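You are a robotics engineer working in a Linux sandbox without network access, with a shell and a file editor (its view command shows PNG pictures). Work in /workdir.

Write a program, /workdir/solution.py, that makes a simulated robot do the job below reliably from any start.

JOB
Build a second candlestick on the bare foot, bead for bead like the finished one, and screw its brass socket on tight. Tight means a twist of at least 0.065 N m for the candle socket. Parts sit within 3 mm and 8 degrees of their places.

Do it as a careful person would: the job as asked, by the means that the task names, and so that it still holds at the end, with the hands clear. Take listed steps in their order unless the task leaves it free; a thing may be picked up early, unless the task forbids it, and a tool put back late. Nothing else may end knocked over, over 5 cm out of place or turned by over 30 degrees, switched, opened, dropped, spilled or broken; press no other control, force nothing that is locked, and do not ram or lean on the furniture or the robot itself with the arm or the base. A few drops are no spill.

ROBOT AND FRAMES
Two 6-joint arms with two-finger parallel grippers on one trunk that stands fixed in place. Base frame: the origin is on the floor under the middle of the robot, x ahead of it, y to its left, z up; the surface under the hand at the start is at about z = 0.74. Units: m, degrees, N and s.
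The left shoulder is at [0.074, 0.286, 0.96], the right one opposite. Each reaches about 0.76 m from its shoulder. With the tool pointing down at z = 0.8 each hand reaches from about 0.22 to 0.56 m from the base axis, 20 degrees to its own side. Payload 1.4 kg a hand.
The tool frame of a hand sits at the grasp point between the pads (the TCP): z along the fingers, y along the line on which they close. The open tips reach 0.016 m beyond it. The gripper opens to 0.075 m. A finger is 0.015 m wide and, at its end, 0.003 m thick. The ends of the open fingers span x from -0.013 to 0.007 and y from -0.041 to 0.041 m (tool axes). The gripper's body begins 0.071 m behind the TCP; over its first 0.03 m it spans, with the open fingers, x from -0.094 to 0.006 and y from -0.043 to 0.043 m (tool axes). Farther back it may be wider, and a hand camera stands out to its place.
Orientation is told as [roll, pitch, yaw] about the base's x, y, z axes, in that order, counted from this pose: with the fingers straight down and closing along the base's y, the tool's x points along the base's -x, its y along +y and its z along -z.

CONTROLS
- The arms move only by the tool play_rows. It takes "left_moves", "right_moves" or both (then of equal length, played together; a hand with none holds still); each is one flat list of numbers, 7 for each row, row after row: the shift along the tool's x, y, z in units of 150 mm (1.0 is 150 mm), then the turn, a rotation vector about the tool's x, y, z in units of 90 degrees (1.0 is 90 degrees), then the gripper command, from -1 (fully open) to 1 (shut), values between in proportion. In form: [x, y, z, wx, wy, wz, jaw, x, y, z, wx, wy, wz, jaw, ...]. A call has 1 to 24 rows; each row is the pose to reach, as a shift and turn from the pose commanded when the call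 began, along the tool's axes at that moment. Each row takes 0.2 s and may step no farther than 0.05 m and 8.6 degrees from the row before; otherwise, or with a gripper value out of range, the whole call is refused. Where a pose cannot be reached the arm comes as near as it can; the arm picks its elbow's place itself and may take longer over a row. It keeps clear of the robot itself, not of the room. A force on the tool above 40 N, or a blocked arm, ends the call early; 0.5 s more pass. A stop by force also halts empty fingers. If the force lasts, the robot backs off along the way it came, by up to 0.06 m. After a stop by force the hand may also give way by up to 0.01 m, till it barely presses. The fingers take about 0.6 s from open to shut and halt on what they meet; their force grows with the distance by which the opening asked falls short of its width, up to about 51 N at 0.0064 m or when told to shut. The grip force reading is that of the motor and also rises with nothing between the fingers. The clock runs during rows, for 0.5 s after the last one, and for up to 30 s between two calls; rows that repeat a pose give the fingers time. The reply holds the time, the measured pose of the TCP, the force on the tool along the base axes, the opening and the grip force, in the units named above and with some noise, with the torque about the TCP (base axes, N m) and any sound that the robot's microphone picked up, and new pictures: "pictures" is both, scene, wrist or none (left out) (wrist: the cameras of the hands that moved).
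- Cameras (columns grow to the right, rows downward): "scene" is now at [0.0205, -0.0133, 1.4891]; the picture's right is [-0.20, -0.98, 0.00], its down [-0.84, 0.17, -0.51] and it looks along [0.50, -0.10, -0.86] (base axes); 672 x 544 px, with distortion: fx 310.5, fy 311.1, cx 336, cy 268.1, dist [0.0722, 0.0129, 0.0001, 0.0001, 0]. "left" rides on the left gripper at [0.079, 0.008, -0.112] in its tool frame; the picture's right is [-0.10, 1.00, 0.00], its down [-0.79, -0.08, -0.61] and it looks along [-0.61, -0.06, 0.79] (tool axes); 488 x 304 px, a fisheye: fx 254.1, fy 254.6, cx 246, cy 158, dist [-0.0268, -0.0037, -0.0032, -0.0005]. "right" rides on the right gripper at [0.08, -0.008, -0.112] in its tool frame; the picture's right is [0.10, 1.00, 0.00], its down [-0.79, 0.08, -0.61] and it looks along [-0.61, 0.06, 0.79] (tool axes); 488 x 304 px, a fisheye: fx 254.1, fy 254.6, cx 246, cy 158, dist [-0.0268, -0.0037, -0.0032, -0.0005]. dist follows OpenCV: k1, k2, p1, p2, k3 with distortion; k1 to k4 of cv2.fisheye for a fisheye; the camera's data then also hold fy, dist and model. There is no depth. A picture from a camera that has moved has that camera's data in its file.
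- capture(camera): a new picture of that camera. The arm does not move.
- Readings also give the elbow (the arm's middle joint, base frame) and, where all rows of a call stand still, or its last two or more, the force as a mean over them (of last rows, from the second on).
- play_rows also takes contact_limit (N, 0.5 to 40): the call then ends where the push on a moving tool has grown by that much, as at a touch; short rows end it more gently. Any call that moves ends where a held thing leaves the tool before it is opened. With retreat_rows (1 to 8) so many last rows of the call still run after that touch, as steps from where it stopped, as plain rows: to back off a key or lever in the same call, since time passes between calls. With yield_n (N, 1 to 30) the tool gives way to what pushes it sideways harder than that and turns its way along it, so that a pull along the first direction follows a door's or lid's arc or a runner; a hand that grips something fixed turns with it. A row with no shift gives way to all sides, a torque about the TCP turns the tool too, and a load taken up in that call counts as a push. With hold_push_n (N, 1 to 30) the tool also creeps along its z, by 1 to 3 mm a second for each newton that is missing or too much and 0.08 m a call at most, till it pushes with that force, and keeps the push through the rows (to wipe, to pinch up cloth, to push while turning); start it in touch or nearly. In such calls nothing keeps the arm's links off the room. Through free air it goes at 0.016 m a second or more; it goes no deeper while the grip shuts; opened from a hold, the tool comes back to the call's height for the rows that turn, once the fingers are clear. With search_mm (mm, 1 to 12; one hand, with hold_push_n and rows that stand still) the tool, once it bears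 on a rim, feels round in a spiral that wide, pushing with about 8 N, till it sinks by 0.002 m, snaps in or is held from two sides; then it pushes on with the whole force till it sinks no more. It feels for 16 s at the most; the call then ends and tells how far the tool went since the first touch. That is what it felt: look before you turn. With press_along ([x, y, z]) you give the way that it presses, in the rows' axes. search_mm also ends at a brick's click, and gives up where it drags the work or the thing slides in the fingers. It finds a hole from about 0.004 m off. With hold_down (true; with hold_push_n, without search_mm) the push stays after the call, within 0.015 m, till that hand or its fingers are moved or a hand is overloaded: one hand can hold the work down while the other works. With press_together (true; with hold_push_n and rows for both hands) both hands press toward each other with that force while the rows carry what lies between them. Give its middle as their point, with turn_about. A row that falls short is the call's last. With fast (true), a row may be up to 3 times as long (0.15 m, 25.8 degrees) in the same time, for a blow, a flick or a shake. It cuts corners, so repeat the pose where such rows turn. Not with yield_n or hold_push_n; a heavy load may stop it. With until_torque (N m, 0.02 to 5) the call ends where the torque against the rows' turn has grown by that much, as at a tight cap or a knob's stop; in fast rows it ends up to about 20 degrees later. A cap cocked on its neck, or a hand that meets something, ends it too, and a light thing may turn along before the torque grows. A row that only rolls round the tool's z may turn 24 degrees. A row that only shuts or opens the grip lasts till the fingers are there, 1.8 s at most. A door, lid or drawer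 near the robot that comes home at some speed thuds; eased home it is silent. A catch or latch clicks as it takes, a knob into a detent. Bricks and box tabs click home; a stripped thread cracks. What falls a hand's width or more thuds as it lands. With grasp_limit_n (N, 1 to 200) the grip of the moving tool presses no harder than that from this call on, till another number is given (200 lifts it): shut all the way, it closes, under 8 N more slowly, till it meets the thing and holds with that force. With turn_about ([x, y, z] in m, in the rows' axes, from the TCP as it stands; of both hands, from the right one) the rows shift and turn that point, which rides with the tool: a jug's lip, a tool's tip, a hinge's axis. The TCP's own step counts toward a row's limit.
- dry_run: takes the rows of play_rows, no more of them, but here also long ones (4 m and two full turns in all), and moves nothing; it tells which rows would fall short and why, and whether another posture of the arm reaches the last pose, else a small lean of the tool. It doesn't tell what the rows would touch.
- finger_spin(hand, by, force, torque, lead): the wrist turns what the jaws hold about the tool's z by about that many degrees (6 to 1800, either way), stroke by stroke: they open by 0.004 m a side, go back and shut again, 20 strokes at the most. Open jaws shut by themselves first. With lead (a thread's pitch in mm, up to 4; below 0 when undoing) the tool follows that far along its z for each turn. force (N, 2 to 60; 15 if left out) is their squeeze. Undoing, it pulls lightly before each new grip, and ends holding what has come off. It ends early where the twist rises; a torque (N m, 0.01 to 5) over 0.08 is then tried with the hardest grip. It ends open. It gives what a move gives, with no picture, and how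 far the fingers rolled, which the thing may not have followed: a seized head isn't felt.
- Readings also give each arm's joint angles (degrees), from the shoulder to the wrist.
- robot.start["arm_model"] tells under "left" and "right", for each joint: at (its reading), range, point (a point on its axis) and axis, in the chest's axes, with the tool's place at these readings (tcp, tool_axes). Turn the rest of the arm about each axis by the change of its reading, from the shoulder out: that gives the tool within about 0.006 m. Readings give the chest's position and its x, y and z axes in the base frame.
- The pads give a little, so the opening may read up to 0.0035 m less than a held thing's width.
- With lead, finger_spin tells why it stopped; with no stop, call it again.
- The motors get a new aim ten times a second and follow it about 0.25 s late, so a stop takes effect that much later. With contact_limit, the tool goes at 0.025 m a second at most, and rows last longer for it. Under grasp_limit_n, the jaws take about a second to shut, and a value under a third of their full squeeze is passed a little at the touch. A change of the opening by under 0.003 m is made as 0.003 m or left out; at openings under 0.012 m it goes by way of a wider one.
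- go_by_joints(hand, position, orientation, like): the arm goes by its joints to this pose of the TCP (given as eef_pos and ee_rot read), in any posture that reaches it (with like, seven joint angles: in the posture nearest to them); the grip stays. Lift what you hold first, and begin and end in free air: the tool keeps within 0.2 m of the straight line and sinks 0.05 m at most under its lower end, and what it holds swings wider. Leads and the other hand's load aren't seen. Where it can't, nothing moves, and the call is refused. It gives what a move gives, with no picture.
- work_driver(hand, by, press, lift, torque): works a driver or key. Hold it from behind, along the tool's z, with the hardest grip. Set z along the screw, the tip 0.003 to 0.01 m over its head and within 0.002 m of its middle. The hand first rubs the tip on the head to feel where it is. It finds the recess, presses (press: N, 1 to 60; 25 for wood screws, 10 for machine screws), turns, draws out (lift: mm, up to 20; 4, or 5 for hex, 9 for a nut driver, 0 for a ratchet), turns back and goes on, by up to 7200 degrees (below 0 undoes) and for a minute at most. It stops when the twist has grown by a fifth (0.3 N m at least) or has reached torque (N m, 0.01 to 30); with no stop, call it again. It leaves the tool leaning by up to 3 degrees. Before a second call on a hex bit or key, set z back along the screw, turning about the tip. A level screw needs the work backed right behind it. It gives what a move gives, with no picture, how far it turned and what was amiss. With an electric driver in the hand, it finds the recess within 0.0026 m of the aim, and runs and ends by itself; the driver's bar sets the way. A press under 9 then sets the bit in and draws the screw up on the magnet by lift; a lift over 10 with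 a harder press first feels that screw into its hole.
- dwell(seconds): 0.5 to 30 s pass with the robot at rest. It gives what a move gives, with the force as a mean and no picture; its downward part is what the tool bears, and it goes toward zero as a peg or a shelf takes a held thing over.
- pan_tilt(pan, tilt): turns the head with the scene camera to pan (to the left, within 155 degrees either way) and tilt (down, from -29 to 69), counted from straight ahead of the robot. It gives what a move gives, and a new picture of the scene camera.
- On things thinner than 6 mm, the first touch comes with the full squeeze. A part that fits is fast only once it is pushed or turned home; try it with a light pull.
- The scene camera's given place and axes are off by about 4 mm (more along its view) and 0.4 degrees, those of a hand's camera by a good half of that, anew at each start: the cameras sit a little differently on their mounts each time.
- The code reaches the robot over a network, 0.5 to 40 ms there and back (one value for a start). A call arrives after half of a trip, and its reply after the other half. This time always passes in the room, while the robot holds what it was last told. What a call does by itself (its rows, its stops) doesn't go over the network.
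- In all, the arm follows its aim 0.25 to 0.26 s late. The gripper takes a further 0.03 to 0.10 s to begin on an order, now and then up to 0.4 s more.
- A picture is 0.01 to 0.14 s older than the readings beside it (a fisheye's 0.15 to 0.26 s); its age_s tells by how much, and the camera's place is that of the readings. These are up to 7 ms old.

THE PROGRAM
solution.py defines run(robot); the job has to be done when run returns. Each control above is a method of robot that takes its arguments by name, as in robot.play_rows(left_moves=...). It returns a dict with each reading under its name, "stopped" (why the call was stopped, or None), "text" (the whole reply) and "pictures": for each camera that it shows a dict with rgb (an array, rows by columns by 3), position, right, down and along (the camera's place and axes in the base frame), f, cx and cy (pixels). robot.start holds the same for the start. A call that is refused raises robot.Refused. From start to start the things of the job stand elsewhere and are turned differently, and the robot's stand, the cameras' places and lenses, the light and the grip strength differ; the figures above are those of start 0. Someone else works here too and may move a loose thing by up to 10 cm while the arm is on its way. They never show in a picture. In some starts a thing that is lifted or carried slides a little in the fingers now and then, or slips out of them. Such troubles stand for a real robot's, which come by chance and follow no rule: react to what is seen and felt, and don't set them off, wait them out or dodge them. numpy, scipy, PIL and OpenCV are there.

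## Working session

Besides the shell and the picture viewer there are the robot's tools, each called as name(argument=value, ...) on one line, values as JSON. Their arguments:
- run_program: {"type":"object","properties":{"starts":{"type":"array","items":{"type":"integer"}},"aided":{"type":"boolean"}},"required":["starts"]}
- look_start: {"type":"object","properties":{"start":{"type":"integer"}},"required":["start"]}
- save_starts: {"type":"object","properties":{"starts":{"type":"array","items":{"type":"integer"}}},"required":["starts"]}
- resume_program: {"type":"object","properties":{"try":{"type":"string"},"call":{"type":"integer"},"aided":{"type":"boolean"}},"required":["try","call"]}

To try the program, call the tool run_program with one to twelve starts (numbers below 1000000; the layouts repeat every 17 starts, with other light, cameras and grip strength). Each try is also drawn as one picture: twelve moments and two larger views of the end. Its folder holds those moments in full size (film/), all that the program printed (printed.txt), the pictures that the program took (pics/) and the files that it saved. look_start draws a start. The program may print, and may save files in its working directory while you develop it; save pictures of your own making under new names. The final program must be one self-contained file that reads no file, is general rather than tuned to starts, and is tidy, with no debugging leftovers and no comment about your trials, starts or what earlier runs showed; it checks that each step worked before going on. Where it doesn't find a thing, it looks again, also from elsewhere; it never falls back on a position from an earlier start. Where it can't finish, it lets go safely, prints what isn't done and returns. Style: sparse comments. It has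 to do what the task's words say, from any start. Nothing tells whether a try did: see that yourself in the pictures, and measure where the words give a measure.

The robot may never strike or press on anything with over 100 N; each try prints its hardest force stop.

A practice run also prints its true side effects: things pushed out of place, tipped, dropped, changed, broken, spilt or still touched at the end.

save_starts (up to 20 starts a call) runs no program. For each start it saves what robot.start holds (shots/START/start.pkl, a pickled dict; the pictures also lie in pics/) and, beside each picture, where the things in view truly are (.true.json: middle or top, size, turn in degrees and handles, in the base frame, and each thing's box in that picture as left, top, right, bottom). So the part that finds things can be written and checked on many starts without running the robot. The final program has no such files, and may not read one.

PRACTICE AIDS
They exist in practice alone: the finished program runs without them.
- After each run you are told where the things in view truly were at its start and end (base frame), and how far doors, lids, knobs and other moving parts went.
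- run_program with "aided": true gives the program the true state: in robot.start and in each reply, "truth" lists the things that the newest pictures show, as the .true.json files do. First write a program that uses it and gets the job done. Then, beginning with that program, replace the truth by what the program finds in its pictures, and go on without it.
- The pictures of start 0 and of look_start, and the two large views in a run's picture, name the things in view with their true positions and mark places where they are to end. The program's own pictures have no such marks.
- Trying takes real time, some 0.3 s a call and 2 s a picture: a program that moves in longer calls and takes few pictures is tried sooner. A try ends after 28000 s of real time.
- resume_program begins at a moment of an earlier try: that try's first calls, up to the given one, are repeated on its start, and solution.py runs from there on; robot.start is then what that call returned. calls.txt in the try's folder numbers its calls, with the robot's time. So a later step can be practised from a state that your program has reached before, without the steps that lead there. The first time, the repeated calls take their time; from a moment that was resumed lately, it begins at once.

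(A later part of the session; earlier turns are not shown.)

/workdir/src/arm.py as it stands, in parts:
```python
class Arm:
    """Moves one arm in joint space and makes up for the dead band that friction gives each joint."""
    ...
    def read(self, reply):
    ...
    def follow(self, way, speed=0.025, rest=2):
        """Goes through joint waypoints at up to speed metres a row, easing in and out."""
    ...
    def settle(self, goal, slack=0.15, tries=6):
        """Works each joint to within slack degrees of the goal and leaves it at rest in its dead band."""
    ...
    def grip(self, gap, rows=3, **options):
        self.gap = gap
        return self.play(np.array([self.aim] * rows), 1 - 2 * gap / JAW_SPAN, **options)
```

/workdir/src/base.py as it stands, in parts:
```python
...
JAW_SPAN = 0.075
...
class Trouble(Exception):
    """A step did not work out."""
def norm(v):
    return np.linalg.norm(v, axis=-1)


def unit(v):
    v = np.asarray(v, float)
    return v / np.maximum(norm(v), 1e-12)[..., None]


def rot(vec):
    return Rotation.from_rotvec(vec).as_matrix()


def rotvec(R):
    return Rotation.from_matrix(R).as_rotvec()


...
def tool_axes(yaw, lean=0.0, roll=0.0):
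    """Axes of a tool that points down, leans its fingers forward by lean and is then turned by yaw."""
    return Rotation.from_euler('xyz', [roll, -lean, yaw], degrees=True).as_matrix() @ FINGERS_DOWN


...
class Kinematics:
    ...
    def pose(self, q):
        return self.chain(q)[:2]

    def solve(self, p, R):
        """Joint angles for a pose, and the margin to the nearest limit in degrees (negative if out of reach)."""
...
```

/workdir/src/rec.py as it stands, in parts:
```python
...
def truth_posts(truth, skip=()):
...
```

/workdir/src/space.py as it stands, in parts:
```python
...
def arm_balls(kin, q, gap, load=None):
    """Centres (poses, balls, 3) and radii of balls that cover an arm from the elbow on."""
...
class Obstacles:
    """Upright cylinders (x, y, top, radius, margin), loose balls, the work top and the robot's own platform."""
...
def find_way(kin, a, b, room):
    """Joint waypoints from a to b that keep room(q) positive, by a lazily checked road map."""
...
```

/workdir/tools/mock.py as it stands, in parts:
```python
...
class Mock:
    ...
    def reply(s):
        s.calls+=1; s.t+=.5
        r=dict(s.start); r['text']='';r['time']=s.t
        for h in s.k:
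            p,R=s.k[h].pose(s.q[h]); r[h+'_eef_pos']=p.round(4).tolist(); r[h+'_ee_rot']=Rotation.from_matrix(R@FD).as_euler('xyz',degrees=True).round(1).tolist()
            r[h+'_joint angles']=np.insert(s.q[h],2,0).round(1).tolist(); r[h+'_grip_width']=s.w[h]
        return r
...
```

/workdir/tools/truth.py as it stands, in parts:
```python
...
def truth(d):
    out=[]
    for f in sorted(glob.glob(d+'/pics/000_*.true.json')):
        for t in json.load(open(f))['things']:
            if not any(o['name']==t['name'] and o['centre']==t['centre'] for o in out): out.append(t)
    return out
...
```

```bash
cd /workdir; cat src/space.py src/arm.py src/shapes.py src/rec.py
```

```text
def hand_balls(gap):
    """Balls (x, y, z, radius) in tool axes that cover the fingers, the gripper's body and its camera."""
    balls = []
    for z, back, thick in ((0.013, 0.000, 0.004), (0.006, -0.007, 0.006), (-0.004, -0.016, 0.010),
                           (-0.017, -0.030, 0.016), (-0.034, -0.048, 0.025), (-0.056, -0.088, 0.035)):
        front = 0.007 - thick / 2
        for x in np.linspace(back, front, 2 + int((front - back) / thick / 1.2)):
            balls += [(x, side * (gap + thick) / 2, z, thick / 2) for side in (-1, 1)]
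    balls += [(x, y, -0.088, 0.019) for x in (-0.078, -0.044, -0.011) for y in (-0.045, -0.015, 0.015, 0.045)]
    balls += [(-0.044, 0, z, 0.036) for z in (-0.115, -0.145, -0.175)] + [(-0.082, 0, -0.11, 0.02)]
    balls += [(x, 0, -0.127, 0.012) for x in (0.0, 0.02, 0.04, 0.06)] + [(0.084, 0, -0.118, 0.022)]
    return np.array(balls)


def arm_balls(kin, q, gap, load=None):
    """Centres (poses, balls, 3) and radii of balls that cover an arm from the elbow on."""
    p, R, (elbow, upper, lower, forward) = kin.chain(np.atleast_2d(q))
    hand = hand_balls(gap) if load is None else np.vstack([hand_balls(gap), load])
    links = [elbow + (upper - elbow) * t for t in np.linspace(0, 1, 7)]
    links += [lower + 0.07 * forward, (upper + lower) / 2 + 0.045 * forward]
    centres = np.concatenate([np.stack(links, 1), p[:, None] + hand[:, :3] @ R.transpose(0, 2, 1)], 1)
    return centres, np.concatenate([np.full(len(links), 0.042), hand[:, 3]])


class Obstacles:
    """Upright cylinders (x, y, top, radius, margin), loose balls, the work top and the robot's own platform."""

    def __init__(self, posts, balls=None, floor=0.0):
        self.posts = np.array(posts, float).reshape(-1, 5)
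        self.balls, self.floor = balls, floor

    def room(self, centres, radii):
        """Clearance beyond the margins, for each pose."""
        x, y, z = np.moveaxis(centres, -1, 0)
        gaps = np.minimum(z - self.floor, np.maximum(x - 0.155, z - 0.905))
        gaps = np.minimum(gaps, np.hypot(x + 0.03, y) - 0.09)
        for side in (-0.3, 0.3):
            gaps = np.minimum(gaps, np.maximum(np.hypot(x - 0.06, y - side) - 0.07, z - 1.03))
        for px, py, top, radius, margin in self.posts:
            out, over = np.hypot(x - px, y - py) - radius, z - top
            gaps = np.minimum(gaps, np.where((out > 0) & (over > 0), np.hypot(out, over), np.maximum(out, over)) - margin)
        room = (gaps - radii).min(-1)
        if self.balls is not None:
            others, sizes = self.balls
            big, large = radii > 0.004, sizes > 0.004
            a, b = centres[:, big], others[large]
            apart = np.sqrt(np.maximum((a ** 2).sum(-1)[..., None] + (b ** 2).sum(-1) - 2 * a @ b.T, 0))
            room = np.minimum(room, (apart - radii[big, None] - sizes[large]).min((1, 2)) - 0.015)
        return room


JOINT_LEVER = np.array([0.40, 0.35, 0.33, 0.24, 0.17, 0.10]) * math.pi / 180


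def between(a, b, step):
    count = 1 + int(norm((b - a) * JOINT_LEVER) / step)
    return a + (b - a) * np.linspace(0, 1, count + 1)[:, None]


def find_way(kin, a, b, room):
    """Joint waypoints from a to b that keep room(q) positive, by a lazily checked road map."""
    ends = np.minimum(room(np.array([a, b])), 0) - 0.0005

    def free(nodes, i, j):
        steps = between(nodes[i], nodes[j], 0.012)
        near = np.stack([norm((steps - end) * JOINT_LEVER) for end in (a, b)], 1)
        return bool((room(steps) >= (ends * np.clip(1.5 - near / 0.04, 0, 1)).min(1)).all())

    if free([a, b], 0, 1):
        return [a, b]
    rng = np.random.default_rng(len(room(a[None])))
    nodes = [a, b]
    for q in (a, b):
        p, R = kin.pose(q)
        for shift in [UP * h for h in (0.04, 0.1, 0.2)] + [-R[:, 2] * d for d in (0.05, 0.12)]:
            via, margin = kin.solve(p + shift, R)
            nodes += [via] if margin > 2 else []
    for spread in (0.06, 0.12, 0.2):
        t = rng.uniform(-0.1, 1.1, (300, 1))
        more = a + (b - a) * t + rng.normal(size=(300, 6)) * spread / JOINT_LEVER * [0.6, 0.6, 0.6, 0.5, 0.2, 0.4]
        more = more[((more > kin.limits[:, 0] + 4) & (more < kin.limits[:, 1] - 4)).all(1) & (more[:, 2] > 30)]
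        nodes = np.vstack([nodes, more[room(more) > 0.004][:70]])
        cost = norm((nodes[:, None] - nodes) * JOINT_LEVER) + 0.03
        cost[0, 1] = cost[1, 0] = np.inf
        checked = set()
        for _ in range(500):
            length, before = dijkstra(cost, indices=0, return_predecessors=True)
            if not np.isfinite(length[1]):
                break
            way = [1]
            while way[-1] != 0:
                way.append(before[way[-1]])
            for i, j in zip(way, way[1:]):
                if (i, j) not in checked and not free(nodes, i, j):
                    cost[i, j] = cost[j, i] = np.inf
                    break
                checked.add((i, j))
            else:
                return [nodes[i] for i in way[::-1]]
    return None


class Arm:
    """Moves one arm in joint space and makes up for the dead band that friction gives each joint."""

    def __init__(self, robot, side):
        self.robot, self.side = robot, side
        self.kin = Kinematics(robot.start, side)
        self.band = np.array([[0.42, 1.3, 0.65, 1.15, 1.0, 0.7], [-0.42, -1.6, -1.0, -1.15, -1.0, -0.7]])
        self.jaw, self.gap = -1.0, JAW_SPAN
        self.read(robot.start)
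        self.aim = self.q.copy()

    def read(self, reply):
        p = np.array(reply[self.side + '_eef_pos'], float)
        R = Rotation.from_euler('xyz', reply[self.side + '_ee_rot'], degrees=True).as_matrix() @ FINGERS_DOWN
        q = np.delete(np.array(reply[self.side + '_joint angles'], float), 2)
        p0, R0 = self.kin.pose(q)
        weight = np.array([1e4] * 3 + [500] * 3)
        lhs = np.vstack([self.kin.jacobian(q) * weight[:, None], 15 * np.eye(6)])
        rhs = np.concatenate([np.concatenate([p - p0, rotvec(R @ R0.T)]) * weight, np.zeros(6)])
        self.q = q + np.linalg.lstsq(lhs, rhs, rcond=None)[0]
        self.width = reply[self.side + '_grip_width']
        self.reply = reply
        return reply

    def take_aim(self):
        """Makes the commanded pose a known one again."""
        if 'left_eef_pos' not in self.reply:
            self.read(self.robot.dwell(seconds=0.5))
        q = np.clip(self.q, self.kin.limits[:, 0] + 1, self.kin.limits[:, 1] - 1)
        p, R = self.kin.pose(q)
        rpy = Rotation.from_matrix(R @ FINGERS_DOWN).as_euler('xyz', degrees=True)
        self.read(self.robot.go_by_joints(hand=self.side, position=p.tolist(), orientation=rpy.tolist(),
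                                          like=np.insert(q, 2, 0).tolist()))
        self.aim = q

    def play(self, aims, jaws=None, **options):
        aims = np.clip(aims, self.kin.limits[:, 0] + 0.3, self.kin.limits[:, 1] - 0.3)
        jaws = np.broadcast_to(self.jaw if jaws is None else jaws, len(aims))
        for first in range(0, len(aims), 24):
            part = slice(first, first + 24)
            (p0, R0), (p, R) = self.kin.pose(self.aim), self.kin.pose(aims[part])
            rows = np.column_stack([(p - p0) @ R0 / 0.15, rotvec(R0.T @ R) / (math.pi / 2), jaws[part]])
            reply = self.read(self.robot.play_rows(**{self.side + '_moves': rows.ravel().tolist()}, **options))
            self.aim, self.jaw = aims[part][-1], float(jaws[part][-1])
            if reply['stopped'] or 'out of reach' in reply['text']:
                self.take_aim()
                raise Trouble('the %s arm was stopped: %s' % (self.side, reply['stopped'] or 'out of reach'))
        return reply

    def follow(self, way, speed=0.025, rest=2):
        """Goes through joint waypoints at up to speed metres a row, easing in and out."""
        way = np.array(way)
        dense = np.vstack([way[:1]] + [between(a, b, 0.002)[1:] for a, b in zip(way, way[1:])])
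        p, R = self.kin.pose(dense)
        turn = np.degrees(norm(rotvec(R[1:] @ R[:-1].transpose(0, 2, 1))))
        rows = np.maximum.reduce([norm(np.diff(p, axis=0)) / speed, turn / min(5.5, speed * 300),
                                  np.abs(np.diff(dense, axis=0)).max(1) / 7])
        clock = np.concatenate([[0], np.cumsum(rows + 1e-9)])
        count = int(clock[-1]) + 3
        pace = np.minimum(np.minimum(np.arange(1, count + 1), np.arange(count, 0, -1)), 3.0)
        ticks = np.cumsum(pace) / pace.sum() * clock[-1]
        path = np.stack([np.interp(ticks, clock, joint) for joint in dense.T], 1)
        lead, held, aims = self.aim - self.q, self.q.copy(), []
        for q in path:
            moving = np.abs(q - held) > 0.06
            wanted = np.where(moving, np.where(q > held, *self.band), lead)
            held = np.where(moving, q, held)
            while np.abs(wanted - lead).sum() > 2.5:
                lead = lead + (wanted - lead) * 2.5 / np.abs(wanted - lead).sum()
                aims.append((aims[-1] - before if aims else self.q) + lead)
                before = lead
            lead = before = wanted
            aims.append(held + lead)
        return self.play(np.array(aims + aims[-1:] * rest))

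    def settle(self, goal, slack=0.15, tries=6):
        """Works each joint to within slack degrees of the goal and leaves it at rest in its dead band."""
        extra = np.zeros(6)
        for attempt in range(tries):
            miss, before = goal - self.q, self.q
            off = np.abs(miss) > slack
            if not off.any():
                break
            way = np.where(miss > 0, 0, 1)
            push = self.band[way, np.arange(6)] + np.sign(miss) * extra
            aim = np.where(off, goal + push, self.q + self.band.mean(0))
            self.play(np.array([(self.aim + aim) / 2, aim, aim]))
            slid = off & (np.abs(self.q - before) > 0.07)
            extra = np.where(off & ~slid, extra + 0.12, 0)
            self.band[way[slid], slid] += 0.6 * ((aim - self.q)[slid] - self.band[way[slid], slid])
        return attempt

    def grip(self, gap, rows=3, **options):
        self.gap = gap
        return self.play(np.array([self.aim] * rows), 1 - 2 * gap / JAW_SPAN, **options)


def mirrored(half):
    return [(r, -h) for r, h in half[::-1]] + half


def ball_profile(radius, half_height):
    return mirrored([(math.sqrt(radius ** 2 - h ** 2), h) for h in np.linspace(0.5, half_height, 9)])


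class Shape:
    """A turned part: convex pieces as (radius, height) in mm about its middle, and dark openings in its ends."""

    def __init__(self, colour, pieces, openings=()):
        self.colour = colour
        self.pieces = [np.array(piece, float) / 1000 for piece in pieces]
        self.openings = [(r / 1000, h / 1000) for r, h in openings]
        self.profile = np.vstack(self.pieces)
        self.radius, self.half = self.profile[:, 0].max(), self.profile[:, 1].max()

    def below(self, axis):
        """How far the lowest point lies under the middle."""
        return float((self.profile[:, 0] * math.hypot(*axis[:2]) - self.profile[:, 1] * axis[2]).max())


def bead(colour, profile, mouth=4.2):
    return Shape(colour, [profile], [(mouth, profile[-1][1]), (mouth, -profile[-1][1])])


SHAPES = {
    'blue': bead('blue', ball_profile(16.5, 14)),
    'purple': bead('purple', ball_profile(16.5, 14)),
    'orange': bead('orange', ball_profile(13, 11)),
    'red': bead('red', mirrored([(15, 1.5), (8.2, 12)])),
    'green': bead('green', mirrored([(11 - 3.5 * (h / 14) ** 2, h) for h in np.linspace(1, 14, 6)])),
    'black': bead('black', mirrored([(11 - 3.5 * (h / 14) ** 2, h) for h in np.linspace(1, 14, 6)])),
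    'white': bead('white', mirrored([(16, 4.8), (14.8, 6)]), 3.6),
    'spacer': bead('brass', mirrored([(13, 4.2), (11.7, 5.5)]), 3.6),
    'socket': Shape('brass', [[(9, -19), (9, -10)], [(21, -10), (21, -8.8), (14, -7.8)], [(14, -8), (14, 17)],
                              [(14, 16.5), (15.5, 19)]], [(11, 19)]),
    'foot': Shape('brass', [[(48, -84), (48, -80), (46, -78.5), (30, -73), (11, -65)], [(11, -66), (11, -61)],
                            [(2.5, -61), (2.5, 83), (1.7, 84)]]),
}

# hue, hue tolerance, least saturation, and a mix of red, green and blue in which the colour stands out
COLOURS = {
    'red': (2, 11, 0.45, (1, -0.8, -0.3)),
    'orange': (21, 8, 0.5, (1, -0.4, -0.7)),
    'brass': (43, 12, 0.45, (0.6, 0.4, -1.15)),
    'green': (128, 35, 0.3, (-0.75, 1, -0.35)),
    'blue': (226, 13, 0.42, (-0.1, -1, 1)),
    'purple': (277, 28, 0.27, (0.4, -1, 0.6)),
    'white': (None, None, None, (0.8, 0.2, -0.3)),
    'black': (None, None, None, (-0.3, -0.3, -0.3)),
}


class Body:
    """A shape at a place; give and sway are how far (m, rad) a fit is expected to move it."""

    def __init__(self, kind, p, axis=UP, give=0.01, sway=0.5):
        self.kind, self.shape = kind, SHAPES[kind]
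        self.p, self.axis = np.array(p, float), unit(axis)
        self.give, self.sway, self.score = give, sway, 0.0

    def at(self, height):
        return self.p + height * self.axis

    def outline(self, view):
        """Points on the visible edges, their outward normals in the picture, and which of them rim an opening."""
        u, v = frame_of(self.axis)
        round_ = np.linspace(0, 2 * math.pi, 72, endpoint=False)
        ring = np.outer(np.cos(round_), u) + np.outer(np.sin(round_), v)
        sight = unit(self.p - view.p)
        flat = np.array(frame_of(sight)).T
        pixel = 1 / view.focal[0]

        def plane(points):
            d = points - view.p
            return d @ flat / np.maximum(d @ sight, 0.01)[:, None]

        def trace(points, least):
            points = points[cv2.convexHull(plane(points).astype(np.float32), returnPoints=False)[:, 0]]
            points = np.vstack([points, points[:1]])
            run = np.concatenate([[0], np.cumsum(norm(np.diff(plane(points), axis=0)))])
            stops = np.linspace(0, run[-1], int(np.clip(run[-1] / pixel / 2, least, 150)), endpoint=False)
            on, ahead, behind = (np.stack([np.interp((stops + shift) % run[-1], run, c) for c in points.T], 1)
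                                 for shift in (0, 0.4 * pixel, -0.4 * pixel))
            normals = unit(view.project(ahead) - view.project(behind)) @ [[0, 1], [-1, 0]]
            out = on + unit(np.cross(ahead - behind, on - view.p)) * 1e-4
            out = np.where((((plane(out) - plane(on)) * (plane(on) - plane(points).mean(0))).sum(1) > 0)[:, None],
                           out, 2 * on - out)
            normals *= np.sign(((view.project(out) - view.project(on)) * normals).sum(1))[:, None]
            return on, normals, plane(points)

        traced = [trace((self.p + piece[:, 1, None, None] * self.axis + piece[:, 0, None, None] * ring).reshape(-1, 3), 16)
                  for piece in self.shape.pieces]
        points, normals, rims = [], [], []
        for i, (on, normal, _) in enumerate(traced):
            keep = np.ones(len(on), bool)
            for j, (_, _, hull) in enumerate(traced):
                if i != j:
                    keep &= depth_inside(hull, plane(on)) < -pixel
            points.append(on[keep]), normals.append(normal[keep]), rims.append(np.zeros(keep.sum(), bool))
        for radius, height in self.shape.openings:
            if unit(view.p - self.at(height)) @ self.axis * np.sign(height) > 0.3:
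                on, normal, _ = trace(self.at(height) + radius * ring, 16)
                points.append(on), normals.append(normal), rims.append(np.ones(len(on), bool))
        self.hulls = [view.project(on) for on, _, _ in traced]
        return np.vstack(points), np.vstack(normals), np.concatenate(rims)


def depth_inside(polygon, points):
    """How far each point lies inside a closed convex polygon; negative outside."""
    sides = np.diff(polygon, axis=0)
    long = norm(sides) > 1e-9
    normals = unit(sides[long]) @ [[0, 1], [-1, 0]]
    normals *= np.sign(((polygon.mean(0) - polygon[:-1][long]) * normals).sum(1))[:, None]
    return (points @ normals.T - (polygon[:-1][long] * normals).sum(1)).min(1)


import pickle, time
class Rec:
    def __init__(self, robot):
        self._r, self.start, self.Refused, self.log = robot, robot.start, robot.Refused, [('start', {}, robot.start, '')]
        self.tag = ''
    def __getattr__(self, name):
        f = getattr(self._r, name)
        def call(**kw):
            r = f(**kw)
            self.log.append((name, dict(kw), r, self.tag))
            return r
        return call
    def save(self):
        pickle.dump(self.log, open('log.pkl', 'wb'))

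def run(robot):
    np.set_printoptions(precision=2, suppress=True, linewidth=170)
    r = Rec(robot)
    try:
        experiment(r)
    finally:
        r.save()

def truth_posts(truth, skip=()):
    posts = []
    for t in truth:
        x, y, z = t['centre']
        if t['name'] in skip or 'board' in t['name']: continue
        if t['name'] == 'candlestick foot': posts += [(x, y, 0.775, 0.048, 0.01), (x, y, 0.92, 0.004, 0.03)]
        elif t['name'] == 'finished candlestick': posts += [(x, y, 0.775, 0.048, 0.01), (x, y, 0.95, 0.021, 0.03)]
        else: posts.append((x, y, t['foot_top_z'][1], t['size'][0] / 2, 0.008))
    return posts
```

```bash
cd /workdir; cat tools/truth.py tools/lg.py tools/dev.py tools/mock.py; ls scratch runs; cat scratch/e5.py
```

```text
import json,glob,sys
def truth(d):
    out=[]
    for f in sorted(glob.glob(d+'/pics/000_*.true.json')):
        for t in json.load(open(f))['things']:
            if not any(o['name']==t['name'] and o['centre']==t['centre'] for o in out): out.append(t)
    return out
if __name__=='__main__':
    for s in sys.argv[1:]:
        print('---',s)
        for t in sorted(truth('shots/'+s),key=lambda t:t['name']):
            print('  %-24s'%t['name'],t['centre'],t['size'],'yaw',t['yaw'],'tilt',t['tilt'],t['foot_top_z'],{k:v for k,v in t.items() if k not in('name','centre','size','yaw','tilt','foot_top_z','box')} or '')
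import pickle,sys,numpy as np,cv2
def load(run): return pickle.load(open(f'/workdir/runs/{run}/log.pkl','rb'))
def extra(text):
    return [l for l in text.split('\n') if not l.startswith(('time:','left_','right_','chest','head pan'))]
def sheet(ims,cols,path='/workdir/scratch/m.png',scale=1,labels=None):
    ims=[np.ascontiguousarray(cv2.resize(i,None,fx=scale,fy=scale,interpolation=cv2.INTER_CUBIC if scale>=1 else cv2.INTER_AREA)) for i in ims]
    h=max(i.shape[0] for i in ims);w=max(i.shape[1] for i in ims)
    rows=-(-len(ims)//cols);M=np.zeros((rows*h,cols*w,3),np.uint8)
    for k,i in enumerate(ims):
        if labels: cv2.putText(i,str(labels[k]),(3,14),0,0.5,(255,255,0),1)
        M[k//cols*h:k//cols*h+i.shape[0],k%cols*w:k%cols*w+i.shape[1]]=i
    cv2.imwrite(path,M[...,::-1])
COL=[(200,0,0),(0,130,0),(0,0,220),(200,130,0),(160,0,160),(0,150,150),(0,0,0)]
def plot(series,title='',w=560,h=260,line=True,equal=False):
    im=np.full((h,w,3),255,np.uint8)
    X=np.concatenate([np.asarray(s[0],float) for s in series]);Y=np.concatenate([np.asarray(s[1],float) for s in series])
    x0,x1,y0,y1=X.min(),X.max()+1e-9,Y.min(),Y.max()+1e-9
    fx=lambda x:int(45+(x-x0)/(x1-x0)*(w-55)); fy=lambda y:int(h-20-(y-y0)/(y1-y0)*(h-40))
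    def ticks(a,b):
        s=10**np.floor(np.log10((b-a)/4)); s*= 5 if (b-a)/s>20 else 2 if (b-a)/s>10 else 1
        return np.arange(np.ceil(a/s),b/s)*s
    for t in ticks(x0,x1): cv2.line(im,(fx(t),15),(fx(t),h-20),(225,225,225)); cv2.putText(im,'%g'%t,(fx(t)-8,h-5),0,.35,(0,0,0))
    for t in ticks(y0,y1): cv2.line(im,(45,fy(t)),(w,fy(t)),(225,225,225)); cv2.putText(im,'%.3g'%t,(2,fy(t)+3),0,.35,(0,0,0))
    for k,(x,y) in enumerate(series):
        P=[(fx(a),fy(b)) for a,b in zip(x,y)]
        if line: cv2.polylines(im,[np.array(P)],False,COL[k%7],1,cv2.LINE_AA)
        for p in P: cv2.circle(im,p,2,COL[k%7],-1)
    cv2.putText(im,title,(50,12),0,.45,(0,0,0))
    return im
import sys; sys.path[:0]=['/workdir/tools']
from lg import *
def src(*names):
    g={}
    exec(compile(''.join(open(f'/workdir/src/{n}.py').read() for n in names),'<src>','exec'),g)
    return g
np.set_printoptions(precision=4,suppress=True,linewidth=170)
def toolpose(r,side):
    from scipy.spatial.transform import Rotation
    return np.array(r[side+'_eef_pos']),Rotation.from_euler('xyz',r[side+'_ee_rot'],degrees=True).as_matrix()@np.diag([-1.,1,-1])
# crude stand-in for the robot: checks row limits and follows the command with a dead band
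import pickle,sys,json,math,numpy as np,runpy
sys.path.insert(0,'/workdir/tools')
from truth import truth
from dev import src
G=src('base'); rot,rotvec,FD,Rotation=G['rot'],G['rotvec'],G['FINGERS_DOWN'],G['Rotation']
class Mock:
    class Refused(Exception): pass
    def __init__(s,n):
        s.start=pickle.load(open(f'/workdir/shots/{n}/start.pkl','rb')); s.truth=truth(f'/workdir/shots/{n}'); s.start['truth']=s.truth
        s.k={h:G['Kinematics'](s.start,h) for h in('left','right')}
        s.q={h:np.delete(s.start[h+'_joint angles'],2) for h in s.k}; s.aim={h:s.k[h].pose(s.q[h]) for h in s.k}; s.w={h:.075 for h in s.k}; s.calls=0;s.t=0
    def reply(s):
        s.calls+=1; s.t+=.5
        r=dict(s.start); r['text']='';r['time']=s.t
        for h in s.k:
            p,R=s.k[h].pose(s.q[h]); r[h+'_eef_pos']=p.round(4).tolist(); r[h+'_ee_rot']=Rotation.from_matrix(R@FD).as_euler('xyz',degrees=True).round(1).tolist()
            r[h+'_joint angles']=np.insert(s.q[h],2,0).round(1).tolist(); r[h+'_grip_width']=s.w[h]
        return r
    def to(s,h,p,R):
        q,m=s.k[h].solve(p,R); s.q[h]=np.clip(s.q[h],q-np.array([.45,1.4,.6,1.2,1.1,.7]),q+np.array([.45,1.9,1.1,1.2,1.1,.7])); s.aim[h]=(p,R)
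    def go_by_joints(s,hand,position,orientation,like=None):
        s.to(hand,np.array(position),Rotation.from_euler('xyz',orientation,degrees=True).as_matrix()@FD); return s.reply()
    def play_rows(s,**kw):
        for h in s.k:
            if h+'_moves' in kw:
                rows=np.array(kw[h+'_moves']).reshape(-1,7); assert len(rows)<=24
                p0,R0=s.aim[h]
                for r in rows:
                    p,R=p0+R0@r[:3]*.15,R0@rot(r[3:6]*math.pi/2)
                    d,a=np.linalg.norm(p-s.aim[h][0]),np.degrees(np.linalg.norm(rotvec(R@s.aim[h][1].T)))
                    if d>.05 or a>8.6 or abs(r[6])>1: raise s.Refused(f'step {d} {a}')
                    s.to(h,p,R); s.w[h]=(1-r[6])*.0375; s.t+=.2
        return s.reply()
    def dwell(s,**k): return s.reply()
    pan_tilt=capture=dwell
if __name__=='__main__':
    import os; g=runpy.run_path('/workdir/solution.py'); os.chdir('/workdir/scratch'); m=Mock(int(sys.argv[1])); g['run'](m); print('calls',m.calls,'time',m.t)
runs:
002_start1
004_start1
005_start1
005_start2
006_start1
006_start2
007_start2
008_start24
008_start4
009_start4

scratch:
e1.py
e2.py
e3.py
e4.py
e5.py
log.pkl
m.png

def experiment(robot):
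    arms = [Arm(robot, 'left'), Arm(robot, 'right')]
    offs = [np.array([0,3.2,-2.5,2.75,3.1,-4]), np.array([-1.85,1.2,-1.9,2.3,-2.85,-3.5])]
    parks = []
    for a, s in zip(arms, (1, -1)):
        a.take_aim()
        parks.append(a.kin.solve(np.array([0.22, s * 0.48, 1.0]), tool_axes(s * 30, 10))[0])
        a.follow([a.q, parks[-1]])
    rng = np.random.default_rng(1)
    jobs = [[('finished candlestick', dz, 0) for dz in (0.07, 0.02, -0.03, -0.07)] + [(n, 0, h) for n in ('brass spacer bead', 'white disc bead') for h in (0, 1)],
            [('candlestick foot', 0.075, 0), ('candlestick foot', -0.07, 0)] + [(n, 0, h) for n in ('candle socket', 'blue round bead', 'green barrel bead') for h in (0, 1)]]
    for a, park, off, job in zip(arms, parks, offs, jobs):
        for name, dz, high in job:
            truth = robot.capture(camera='scene')['truth'] if a.side == 'right' and name[0] == 'g' or dz == 0.07 else truth
            posts = [p[:4] + (min(p[4], 0.012),) for p in truth_posts(truth)]
            obs = Obstacles(posts, floor=0.758)
            room = lambda q: obs.room(*arm_balls(a.kin, q + off, JAW_SPAN))
            c = [np.array(t['centre']) for t in truth if t['name'] == name][0] + [0, 0, dz]
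            az = math.degrees(math.atan2(c[1] - a.kin.root[1], c[0] - a.kin.root[0]))
            best = None
            for i in range(2500):
                R = tool_axes(az + rng.uniform(-70, 70), rng.uniform(-25, 15) if high else rng.uniform(30, 75))
                d = rng.uniform(0.05, 0.2)
                ray = unit(np.array([-0.61, 0, 0.79]) + rng.uniform(0.1, 0.4) * np.array([0.79, 0, 0.61]) + [0, rng.uniform(-0.6, 0.6), 0])
                p = c - R @ (ray * d + [0.08, 0, -0.112])
                cost = d + (0.1 * abs((R @ ray)[2]) if not high else 0.3 * (1 + (R @ ray)[2]))
                if best and cost > best[0]: continue
                q, m = a.kin.solve(p, R)
                if m < 5 or room((q - off)[None])[0] < 0.002: continue
                best = (cost, q - off, d)
            way = best and find_way(a.kin, a.q, best[1], room)
            if way is None: print('no way', name); continue
            try:
                a.follow(way, rest=4)
            except Trouble as e:
                print(e)
            robot.tag = 'look'
            a.play(np.array([a.aim]), pictures='wrist')
            robot.log[-1][1]['target'] = (name, c)
            robot.tag = ''
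        a.follow(find_way(a.kin, a.q, park, room))
```

```bash
cd /workdir; python3 tools/truth.py 4 | cut -c1-200; python3 - <<'E'
import sys; sys.path.insert(0,'tools')
from truth import truth
for s in range(17):
    T=truth(f'shots/{s}')
    f=[t for t in T if t['name']=='candlestick foot']; b=[t for t in T if 'board' in t['name']]; c=[t for t in T if t['name']=='finished candlestick']
    print(s,[ (t['centre'][:2],t['tilt']) for t in f],[(t['centre'][:2],t['yaw']) for t in b],[t['centre'][:2] for t in c])
E
cat tools/cal.py tools/pnp.py
```

```text
--- 4
  black barrel bead        [0.465, 0.139, 0.764] [0.022, 0.022, 0.028] yaw -90.0 tilt 0 [0.75, 0.778] 
  blue project board       [0.464, 0.039, 0.745] [0.5, 0.21, 0.01] yaw -90.0 tilt 0 [0.74, 0.75] 
  blue round bead          [0.518, -0.079, 0.764] [0.033, 0.033, 0.028] yaw 4.0 tilt 0 [0.75, 0.778] 
  brass spacer bead        [0.405, 0.139, 0.755] [0.026, 0.026, 0.011] yaw -90.0 tilt 0 [0.75, 0.761] 
  brass spacer bead        [0.421, 0.205, 0.755] [0.026, 0.026, 0.011] yaw 85.0 tilt 0 [0.75, 0.761] 
  candle socket            [0.522, -0.2, 0.769] [0.042, 0.042, 0.038] yaw -104.0 tilt 0 [0.75, 0.788] 
  candlestick foot         [0.504, 0.038, 0.834] [0.096, 0.096, 0.168] yaw -90.0 tilt 0 [0.75, 0.918] 
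  finished candlestick     [0.517, 0.228, 0.848] [0.096, 0.096, 0.197] yaw -90.0 tilt 0 [0.75, 0.947] 
  green barrel bead        [0.386, -0.011, 0.764] [0.022, 0.022, 0.028] yaw 38.0 tilt 0 [0.75, 0.778] 
  orange round bead        [0.346, 0.106, 0.751] [0.026, 0.026, 0.022] yaw 103.0 tilt 0 [0.74, 0.762] 
  purple round bead        [0.404, -0.173, 0.764] [0.033, 0.033, 0.028] yaw -90.0 tilt 0 [0.75, 0.778] 
  red bicone bead          [0.551, 0.125, 0.762] [0.03, 0.03, 0.024] yaw -78.0 tilt 0 [0.75, 0.774] 
  white disc bead          [0.353, 0.252, 0.753] [0.032, 0.032, 0.012] yaw -29.0 tilt 33 [0.736, 0.769] 
0 [([0.493, -0.074], 0)] [([0.418, -0.096], -92.0)] [[0.477, 0.092]]
1 [([0.313, -0.026], 0)] [([0.415, 0.047], -90.0)] [[0.467, 0.237]]
2 [([0.589, 0.094], 0)] [([0.501, 0.054], -88.0)] [[0.548, 0.245]]
3 [([0.461, -0.05], 0)] [([0.365, -0.053], -90.0)] [[0.417, 0.137]]
4 [([0.504, 0.038], 0)] [([0.464, 0.039], -90.0)] [[0.517, 0.228]]
5 [([0.563, -0.009], 0)] [([0.523, -0.011], -87.0)] [[0.563, 0.181]]
6 [([0.561, -0.064], 0)] [([0.51, -0.082], -89.0)] [[0.557, 0.109]]
7 [([0.427, 0.003], 0)] [([0.408, -0.001], -87.0)] [[0.448, 0.192]]
8 [([0.545, 0.097], 10)] [([0.415, 0.047], -90.0)] [[0.467, 0.237]]
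9 [([0.341, -0.056], 12)] [([0.466, -0.051], -94.0)] [[0.532, 0.135]]
10 [([0.503, -0.124], 0)] [([0.419, -0.046], -92.0)] [[0.476, 0.142]]
11 [([0.433, -0.126], 0)] [([0.346, 0.034], -93.0)] [[0.409, 0.22]]
12 [([0.432, 0.265], 12)] [([0.514, -0.007], -92.0)] [[0.572, 0.182]]
13 [([0.394, 0.033], 0)] [([0.375, 0.025], -85.0)] [[0.41, 0.219]]
14 [([0.576, -0.045], 0)] [([0.473, -0.07], -88.0)] [[0.518, 0.122]]
15 [([0.597, 0.08], 0)] [([0.515, 0.047], -90.0)] [[0.567, 0.237]]
16 [([0.412, -0.091], 0)] [([0.372, -0.092], -89.0)] [[0.419, 0.099]]
import sys; sys.path[:0]=['/workdir/tools']
from pnp import *
np.set_printoptions(precision=2,suppress=True,linewidth=170)
def torques(k,q):
    def E(q):
        p,R,(e,u,l,f)=k.chain(q)
        return 9.81*(1.4*(e[...,2])/2+1.0*(e+u)[...,2]/2+0.45*((u+l)/2+0.04*f)[...,2]+0.35*l[...,2]+0.65*(p+R@[-0.04,0,-0.11])[...,2])
    q=np.atleast_2d(q)
    return np.stack([-(E(q+d)-E(q-d))/np.radians(.2) for d in np.eye(6)*.1],1)
if __name__=='__main__':
 for run in sys.argv[1:]:
  D=data(run); st=load(run)[0][2]
  for side in('left','right'):
    k=Kinematics(st,side); d=[x for x in D if x[0]==side]
    Q=np.array([k.solve(*x[2])[0] for x in d]); T=torques(k,Q)
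    for mode in('offset','+mount','+sag'):
        def f(x,raw=False):
            P,Rs=k.pose(Q+x[:6]+T*x[12:18]); out=[]
            for (s_,q,(p,R),v,X,U,r),p2,R2 in zip(d,P,Rs):
                mp,mR=R.T@(v.p-p)+x[6:9]/1000,R.T@v.R@rot(np.radians(x[9:12]))
                out.append((v.lens((X-(p2+R2@mp))@(R2@mR))-U).ravel())
            out=np.concatenate(out)
            if raw: return out
            sig=np.concatenate([[5]*6,[2.]*3+[.3]*3 if mode!='offset' else [1e-3]*6,[2.]*6 if mode=='+sag' else [1e-4]*6])
            return np.concatenate([out,x/sig*.5])
        s=least_squares(f,np.zeros(18),loss='soft_l1'); s=least_squares(f,s.x,loss='cauchy')
        print(run,side,mode,len(d),'med %.2f p80 %.2f'%tuple(np.percentile(np.abs(f(s.x,True)),[50,80])),s.x[:6],s.x[6:12],s.x[12:])
    print('torque range',T.min(0),T.max(0))
import sys; sys.path[:0]=['/workdir/tools']
from dev import *
globals().update(src('base','camera'))
HUE={'blue round':(225,14,.42),'red bic':(3,9,.45),'green bar':(128,30,.3),'orange':(21,7,.5),'purple':(277,22,.3),'brass sp':(42,9,.42)}
def blobs(v,truth):
    hsv=cv2.cvtColor(cv2.GaussianBlur(v.rgb,(0,0),.7).astype(np.float32)/255,cv2.COLOR_RGB2HSV)
    out=[]
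    for t in truth:
        k=[k for k in HUE if t['name'].startswith(k)]
        if not k: continue
        h,dh,s=HUE[k[0]]; c=np.array(t['centre'])
        m=(np.abs((hsv[...,0]-h+180)%360-180)<dh)&(hsv[...,1]>s)&(hsv[...,2]>.08)
        px=v.project(c); r=t['size'][0]/2/norm(c-v.p)*v.focal[0]
        if not(r<px[0]<488-r and r<px[1]<304-r): continue
        best=None
        for cn in cv2.findContours(cv2.morphologyEx(m.astype(np.uint8),cv2.MORPH_CLOSE,np.ones((3,3))),cv2.RETR_EXTERNAL,cv2.CHAIN_APPROX_NONE)[0]:
            if len(cn)<12: continue
            hull=cv2.convexHull(cn); M=cv2.moments(hull)
            if M['m00']<5: continue
            ce=np.array([M['m10'],M['m01']])/M['m00']; a=M['m00']/(np.pi*r*r)
            if cn[:,0,1].min()<1 or cn[:,0,0].min()<1 or cn[:,0,0].max()>486: continue
            if .65<a<1.5 and norm(ce-px)<40 and cv2.contourArea(cn)/M['m00']>.9 and(best is None or norm(ce-px)<norm(best-px)): best=ce
        if best is not None: out.append((c,best))
    return out
def data(run):
    D=[]
    for n,kw,r,tag in load(run):
        if tag!='look' or not r.get('pictures'): continue
        side=list(r['pictures'])[0]; v=View(r['pictures'][side])
        b=blobs(v,r['truth'])
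        if len(b)>=4: D.append((side,np.delete(r[side+'_joint angles'],2),toolpose(r,side),v,np.array([x[0] for x in b]),np.array([x[1] for x in b]),r))
    return D
if __name__=='__main__':
  for run in sys.argv[1:]:
    for side,q,(p,R),v,X,U,r in data(run):
        mp,mR=R.T@(v.p-p),R.T@v.R
        def f(x):
            R2=R@rot(x[3:]);p2=p+x[:3]
            return (v.lens((X-(p2+R2@mp))@(R2@mR))-U).ravel()
        s=least_squares(f,np.zeros(6),loss='soft_l1')
        print(side[0],np.array2string(q,precision=0),len(X),'dp(tool)',np.round(R.T@s.x[:3]*1000,1),'dR(tool)',np.round(np.degrees(s.x[3:]),1),'rms %.2f'%np.sqrt(np.mean(s.fun**2)))
```

View /workdir/start0/pics/000_scene.png

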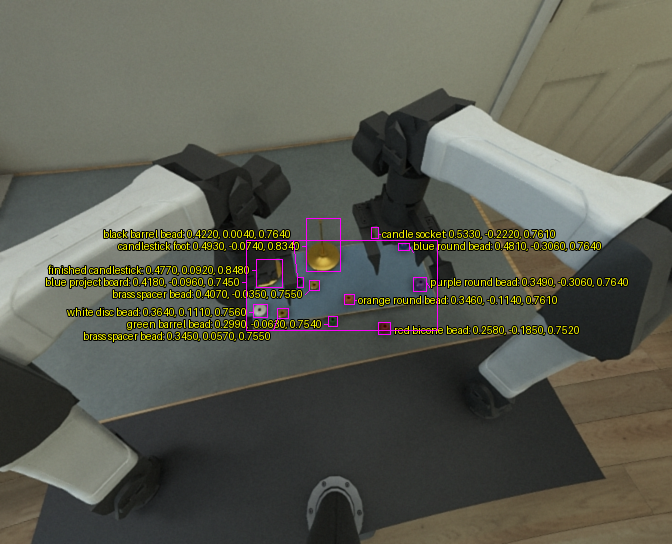

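```bash
cd /workdir; python3 - <<'E'
import re
s=open('src/arm.py').read()
s=s.replace("""        self.jaw, self.gap = -1.0, JAW_SPAN
        self.read(robot.start)""","""        self.jaw, self.gap = -1.0, JAW_SPAN
        self.offset = np.zeros(6)
        self.read(robot.start)""")
s=s.replace("self.q = q + np.linalg.lstsq(lhs, rhs, rcond=None)[0]","self.q = q + np.linalg.lstsq(lhs, rhs, rcond=None)[0] + self.offset")
s=s.replace("""        q = np.clip(self.q, self.kin.limits[:, 0] + 1, self.kin.limits[:, 1] - 1)
        p, R = self.kin.pose(q)""","""        q = np.clip(self.q, self.kin.limits[:, 0] + 1, self.kin.limits[:, 1] - 1)
        p, R = self.kin.pose(q - self.offset)""")
s=s.replace("like=np.insert(q, 2, 0).tolist()","like=np.insert(q - self.offset, 2, 0).tolist()")
s=s.replace("self.kin.pose(self.aim), self.kin.pose(aims[part])","self.kin.pose(self.aim - self.offset), self.kin.pose(aims[part] - self.offset)")
s=s.replace("""    def take_aim(self):""","""    def set_offset(self, offset):
        \"\"\"Takes the joints to lie this far from their readings; all angles here are the true ones.\"\"\"
        change, self.offset = offset - self.offset, offset
        self.q, self.aim = self.q + change, self.aim + change
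        self.kin.limits = self.kin.limits + change[:, None]

    def take_aim(self):""")
s=s.replace("def follow(self, way, speed=0.025, rest=2):","def follow(self, way, speed=0.025, rest=2, **options):").replace("aims[-1:] * rest))","aims[-1:] * rest), **options)")
s+='''
    def line(self, p, R=None, start=None):
        """Joint waypoints along a straight line of the TCP, or None if it leaves the arm's reach."""
        p0, R0 = self.kin.pose(self.q if start is None else start)
        turn = np.zeros(3) if R is None else rotvec(R @ R0.T)
        count = 2 + int(norm(p - p0) / 0.008 + norm(turn) / 0.08)
        way = [self.kin.solve(p0 + (p - p0) * t, rot(turn * t) @ R0) for t in np.linspace(0, 1, count)]
        return [q for q, _ in way] if min(margin for _, margin in way[1:]) > 0 else None
'''
open('src/arm.py','w').write(s)
E
cat > scratch/e6.py <<'E'

def experiment(robot):
    arms = L, Rt = [Arm(robot, 'left'), Arm(robot, 'right')]
    offs = [np.array([0,3.2,-2.5,2.75,3.1,-4]), np.array([-1.85,1.2,-1.9,2.3,-2.85,-3.5])]
    out = open('notes.txt', 'w')
    def say(*a): print(*a, file=out, flush=True)
    for a, s, off in zip(arms, (1, -1), offs):
        a.take_aim(); a.set_offset(off)
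        a.park = a.kin.solve(np.array([0.22, s * 0.48, 1.0]), tool_axes(s * 30, 10))[0]
        a.follow([a.q, a.park])
    T = {}
    def look(tag='', cams=()):
        robot.tag = tag
        seen = list(robot.capture(camera='scene')['truth'])
        for c in cams: seen += robot.capture(camera=c)['truth']
        robot.tag = ''
        for t in seen:
            n = t['name']
            if 'spacer' in n:
                old = [k for k in T if 'spacer' in k]
                d = [norm(np.array(T[k]['centre']) - t['centre']) for k in old]
                if len(old) < 2 and (not d or min(d) > .01): n += str(len(old))
                else:
                    n = old[int(np.argmin(d))]
                    if min(d) > .01 and 'spacer' in look.held: n = look.held
            T[n] = t
    look.held = ''
    def st(n): t = T[n]; return '%s %s tilt %s yaw %s' % (n[:8], t['centre'], t['tilt'], t['yaw'])
    def room(a, skip=(), load=None, gap=None):
        o = arms[1 - arms.index(a)]
        c, r = arm_balls(o.kin, o.q, o.gap)
        obs = Obstacles([p[:4] + (min(p[4], .015),) for p in truth_posts([t for k, t in T.items() if k not in skip])], (c[0], r), 0.745)
        return lambda q: obs.room(*arm_balls(a.kin, q, a.gap if gap is None else gap, load))
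    def travel(a, q, **k):
        way = find_way(a.kin, a.q, q, room(a, **k))
        if way is None: raise Trouble('no way')
        a.follow(way)
    def az(a, p): return math.degrees(math.atan2(p[1] - a.kin.root[1], p[0] - a.kin.root[0]))
    def glide(a, p, R=None, speed=0.008, settle=True):
        way = a.line(p, R); a.follow(way, speed)
        if settle: a.settle(way[-1], 0.15, 4)
    def observer(o, a, c):
        rng = np.random.default_rng(0); best = None; rm = room(o)
        Ra = a.kin.pose(a.q)[1]
        for i in range(4000):
            R = tool_axes(az(o, c) + rng.uniform(-80, 80), rng.uniform(10, 80))
            d = rng.uniform(0.09, 0.22)
            ray = unit(np.array([-0.61, 0, 0.79]) + rng.uniform(0.0, 0.45) * np.array([0.79, 0, 0.61]) + [0, rng.uniform(-0.8, 0.8), 0])
            p = c - R @ (ray * d + [0.08, 0, -0.112])
            cost = d + 0.15 * abs((R @ ray)[2]) + 0.1 * abs(abs((R @ ray) @ Ra[:, 1]) - .85)
            if best and cost > best[0]: continue
            q, m = o.kin.solve(p, R)
            if m < 5 or rm(q[None])[0] < 0.02: continue
            best = (cost, q, d, R @ ray)
        say('observer', best)
        return best[1]
    look()
    a = Rt; F = 'candlestick foot'
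    c = np.array(T[F]['centre']); p = c + [0, 0, 0.055]; R = tool_axes(az(a, c), 30)
    a.grip(0.04)
    travel(a, a.kin.solve(p - 0.06 * R[:, 2], R)[0]); look('prefoot', ['right']); glide(a, p); look('atfoot', ['right'])
    r = a.grip(0, rows=6, grasp_limit_n=40); look('foot held', ['right']); say('held', a.width, r['right_finger_force'], st(F))
    glide(a, p + [0, 0, 0.045], settle=False); look('foot up', ['right']); say('up', st(F), a.kin.pose(a.q)[0], a.reply['right_ft_force'])
    spot = np.array([0.303, -0.05, p[2] + 0.045]); R2 = tool_axes(az(a, spot), 30)
    glide(a, spot, R2, 0.015, settle=False); look('foot over', ['right']); say('over', st(F), a.kin.pose(a.q)[0])
    for dz in (0.04, 0.05, 0.055, 0.06):
        glide(a, spot - [0, 0, dz], R2, 0.005, settle=False); look('foot down'); say('down', st(F), a.kin.pose(a.q)[0], a.reply['right_ft_force'], a.aim - a.q)
    a.grip(0.04, rows=4); glide(a, a.kin.pose(a.q)[0] - 0.06 * R2[:, 2], settle=False); look(); say('free', st(F))
    for name in ('blue round bead', 'brass spacer bead0', 'red bicone bead', 'green barrel bead', 'orange round bead', 'brass spacer bead1'):
        look()
        c = np.array(T[name]['centre']); h = T[name]['size'][2] / 2; dia = T[name]['size'][0]
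        tip = np.array(T[F]['centre']) + [0, 0, 0.084]
        best = None
        for a in arms:
            rm = room(a, skip=[name], gap=dia + 0.02)
            for lean in range(0, 45, 5):
                for dy in (0, 15, -15, 30, -30, 50, -50):
                    R = tool_axes(az(a, c) + dy, lean)
                    p = c - R[:, 2] * (0.016 - min(h - 0.003, 0.009))
                    q, m = a.kin.solve(p, R); q2, m2 = a.kin.solve(p + [0, 0, .04], R)
                    m3 = a.kin.solve(tip + [0, 0, .04], tool_axes(az(a, tip), lean))[1]
                    cost = lean + abs(dy) / 5
                    if min(m, m2, m3) > 4 and (not best or cost < best[0]) and rm(np.array([q, q2])).min() > -0.004: best = (cost, a, p, R, lean)
        if not best: say('no grasp', name); continue
        _, a, p, R, lean = best; o = arms[1 - arms.index(a)]
        say('==', name, a.side, lean)
        travel(o, o.park); a.grip(dia + 0.02)
        travel(a, a.kin.solve(p + [0, 0, 0.04], R)[0]); look('pre ' + name, [a.side])
        p = p + np.array(T[name]['centre']) - c
        glide(a, p); look('at ' + name, [a.side]); say('at', st(name), a.kin.pose(a.q)[0])
        r = a.grip(0, rows=6, grasp_limit_n=15); look.held = name; look('held ' + name, [a.side]); say('held', a.width, r[a.side + '_finger_force'], st(name))
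        a.gap = dia
        glide(a, p + [0, 0, 0.04], settle=False); look('up ' + name, [a.side])
        pp, RR = a.kin.pose(a.q); rel = RR.T @ (T[name]['centre'] - pp); say('up', st(name), 'rel mm', rel * 1000)
        R = tool_axes(az(a, tip), lean); goal = tip + [0, 0, h + 0.02] - R @ rel
        travel(a, a.kin.solve(goal, R)[0], skip=[name], load=np.array([[*rel, 0.018]]))
        o.grip(0.0); o.gap = 0.0
        travel(o, observer(o, a, tip), skip=[name])
        for k in range(4):
            look('align ' + name, ['left', 'right'])
            tip = np.array(T[F]['centre']) + [0, 0, 0.084]
            miss = tip + [0, 0, h + 0.004] - T[name]['centre']; say('align', st(name), 'miss', miss * 1000)
            if k and norm(miss[:2]) < .0006: break
            glide(a, a.kin.pose(a.q)[0] + miss, R, 0.005)
        for dz in (0.01, 0.015, 0.03):
            try: glide(a, a.kin.pose(a.q)[0] - [0, 0, dz], R, 0.004, settle=False)
            except Trouble as e: say(e)
            look('down ' + name, ['left', 'right']); say('down', st(name), st(F), a.reply[a.side + '_ft_force'])
            if T[name]['centre'][2] - h < tip[2] - 0.145 + sum(T[k]['size'][2] for k in T if k != name and 'bead' in k and norm(np.array(T[k]['centre'][:2]) - tip[:2]) < .01) + 0.035: break
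        r = a.grip(dia + 0.02, rows=5); look('free ' + name, ['left', 'right']); say('free', st(name), st(F), [l for l in r['text'].split('\n') if not l.startswith(('time', 'left', 'right', 'chest', 'head'))])
        look.held = ''
        glide(a, a.kin.pose(a.q)[0] + [0, 0, 0.06], settle=False)
        travel(o, o.park); travel(a, a.park)
E
cat src/base.py src/camera.py src/space.py src/arm.py src/rec.py scratch/e6.py > solution.py; python3 -m py_compile solution.py
```

```text
(no output)
```

run_program(starts=[4], aided=true)

```text
start 4: the program crashed; ended at 178 s after 134 calls; force stops 0; side effects: none; picture: runs/010_start4/film.png
truly, at the start (base frame, m): candlestick foot middle [0.504, 0.038, 0.834], turned -90.0 degrees; blue round bead middle [0.518, -0.079, 0.764], turned 4.0 degrees; brass spacer bead middle [0.405, 0.139, 0.755], turned -90.0 degrees; red bicone bead middle [0.551, 0.125, 0.762], turned -78.0 degrees; white disc bead middle [0.353, 0.252, 0.753], turned -29.0 degrees; green barrel bead middle [0.386, -0.011, 0.764], turned 38.0 degrees; brass spacer bead middle [0.421, 0.205, 0.755], turned 85.0 degrees; orange round bead middle [0.346, 0.106, 0.751], turned 103.0 degrees; candle socket middle [0.522, -0.2, 0.769], turned -104.0 degrees; finished candlestick middle [0.517, 0.228, 0.848], turned -90.0 degrees; purple round bead middle [0.404, -0.173, 0.764], turned -90.0 degrees; black barrel bead middle [0.465, 0.139, 0.764], turned -90.0 degrees; blue project board middle [0.464, 0.039, 0.745], turned -90.0 degrees
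truly, at the end (base frame, m): candlestick foot middle [0.283, -0.07, 0.824], turned -88.0 degrees; blue round bead middle [0.283, -0.071, 0.776], turned 24.0 degrees; brass spacer bead middle [0.404, 0.138, 0.755], turned -90.0 degrees; red bicone bead middle [0.551, 0.125, 0.762], turned -78.0 degrees; white disc bead middle [0.353, 0.252, 0.753], turned -29.0 degrees; green barrel bead middle [0.276, -0.012, 0.751], turned -110.0 degrees; brass spacer bead middle [0.421, 0.205, 0.755], turned 85.0 degrees; orange round bead middle [0.346, 0.106, 0.751], turned 103.0 degrees; candle socket middle [0.522, -0.2, 0.769], turned -104.0 degrees; purple round bead middle [0.404, -0.173, 0.764], turned -90.0 degrees; blue project board middle [0.464, 0.039, 0.745], turned -90.0 degrees; black barrel bead middle [0.465, 0.139, 0.764], turned -90.0 degrees; finished candlestick middle [0.517, 0.228, 0.848], turned -90.0 degrees
Traceback (most recent call last):
  File "solution.py", line 406, in run
    experiment(r)
    ~~~~~~~~~~^^^
  File "solution.py", line 522, in experiment
    glide(a, a.kin.pose(a.q)[0] + miss, R, 0.005)
    ~~~~~^^^^^^^^^^^^^^^^^^^^^^^^^^^^^^^^^^^^^^^^
  File "solution.py", line 458, in glide
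    way = a.line(p, R); a.follow(way, speed)
                        ~~~~~~~~^^^^^^^^^^^^
  File "solution.py", line 334, in follow
    dense = np.vstack([way[:1]] + [between(a, b, 0.002)[1:] for a, b in zip(way, way[1:])])
                       ~~~^^^^
IndexError: too many indices for array: array is 0-dimensional, but 1 were indexed
```

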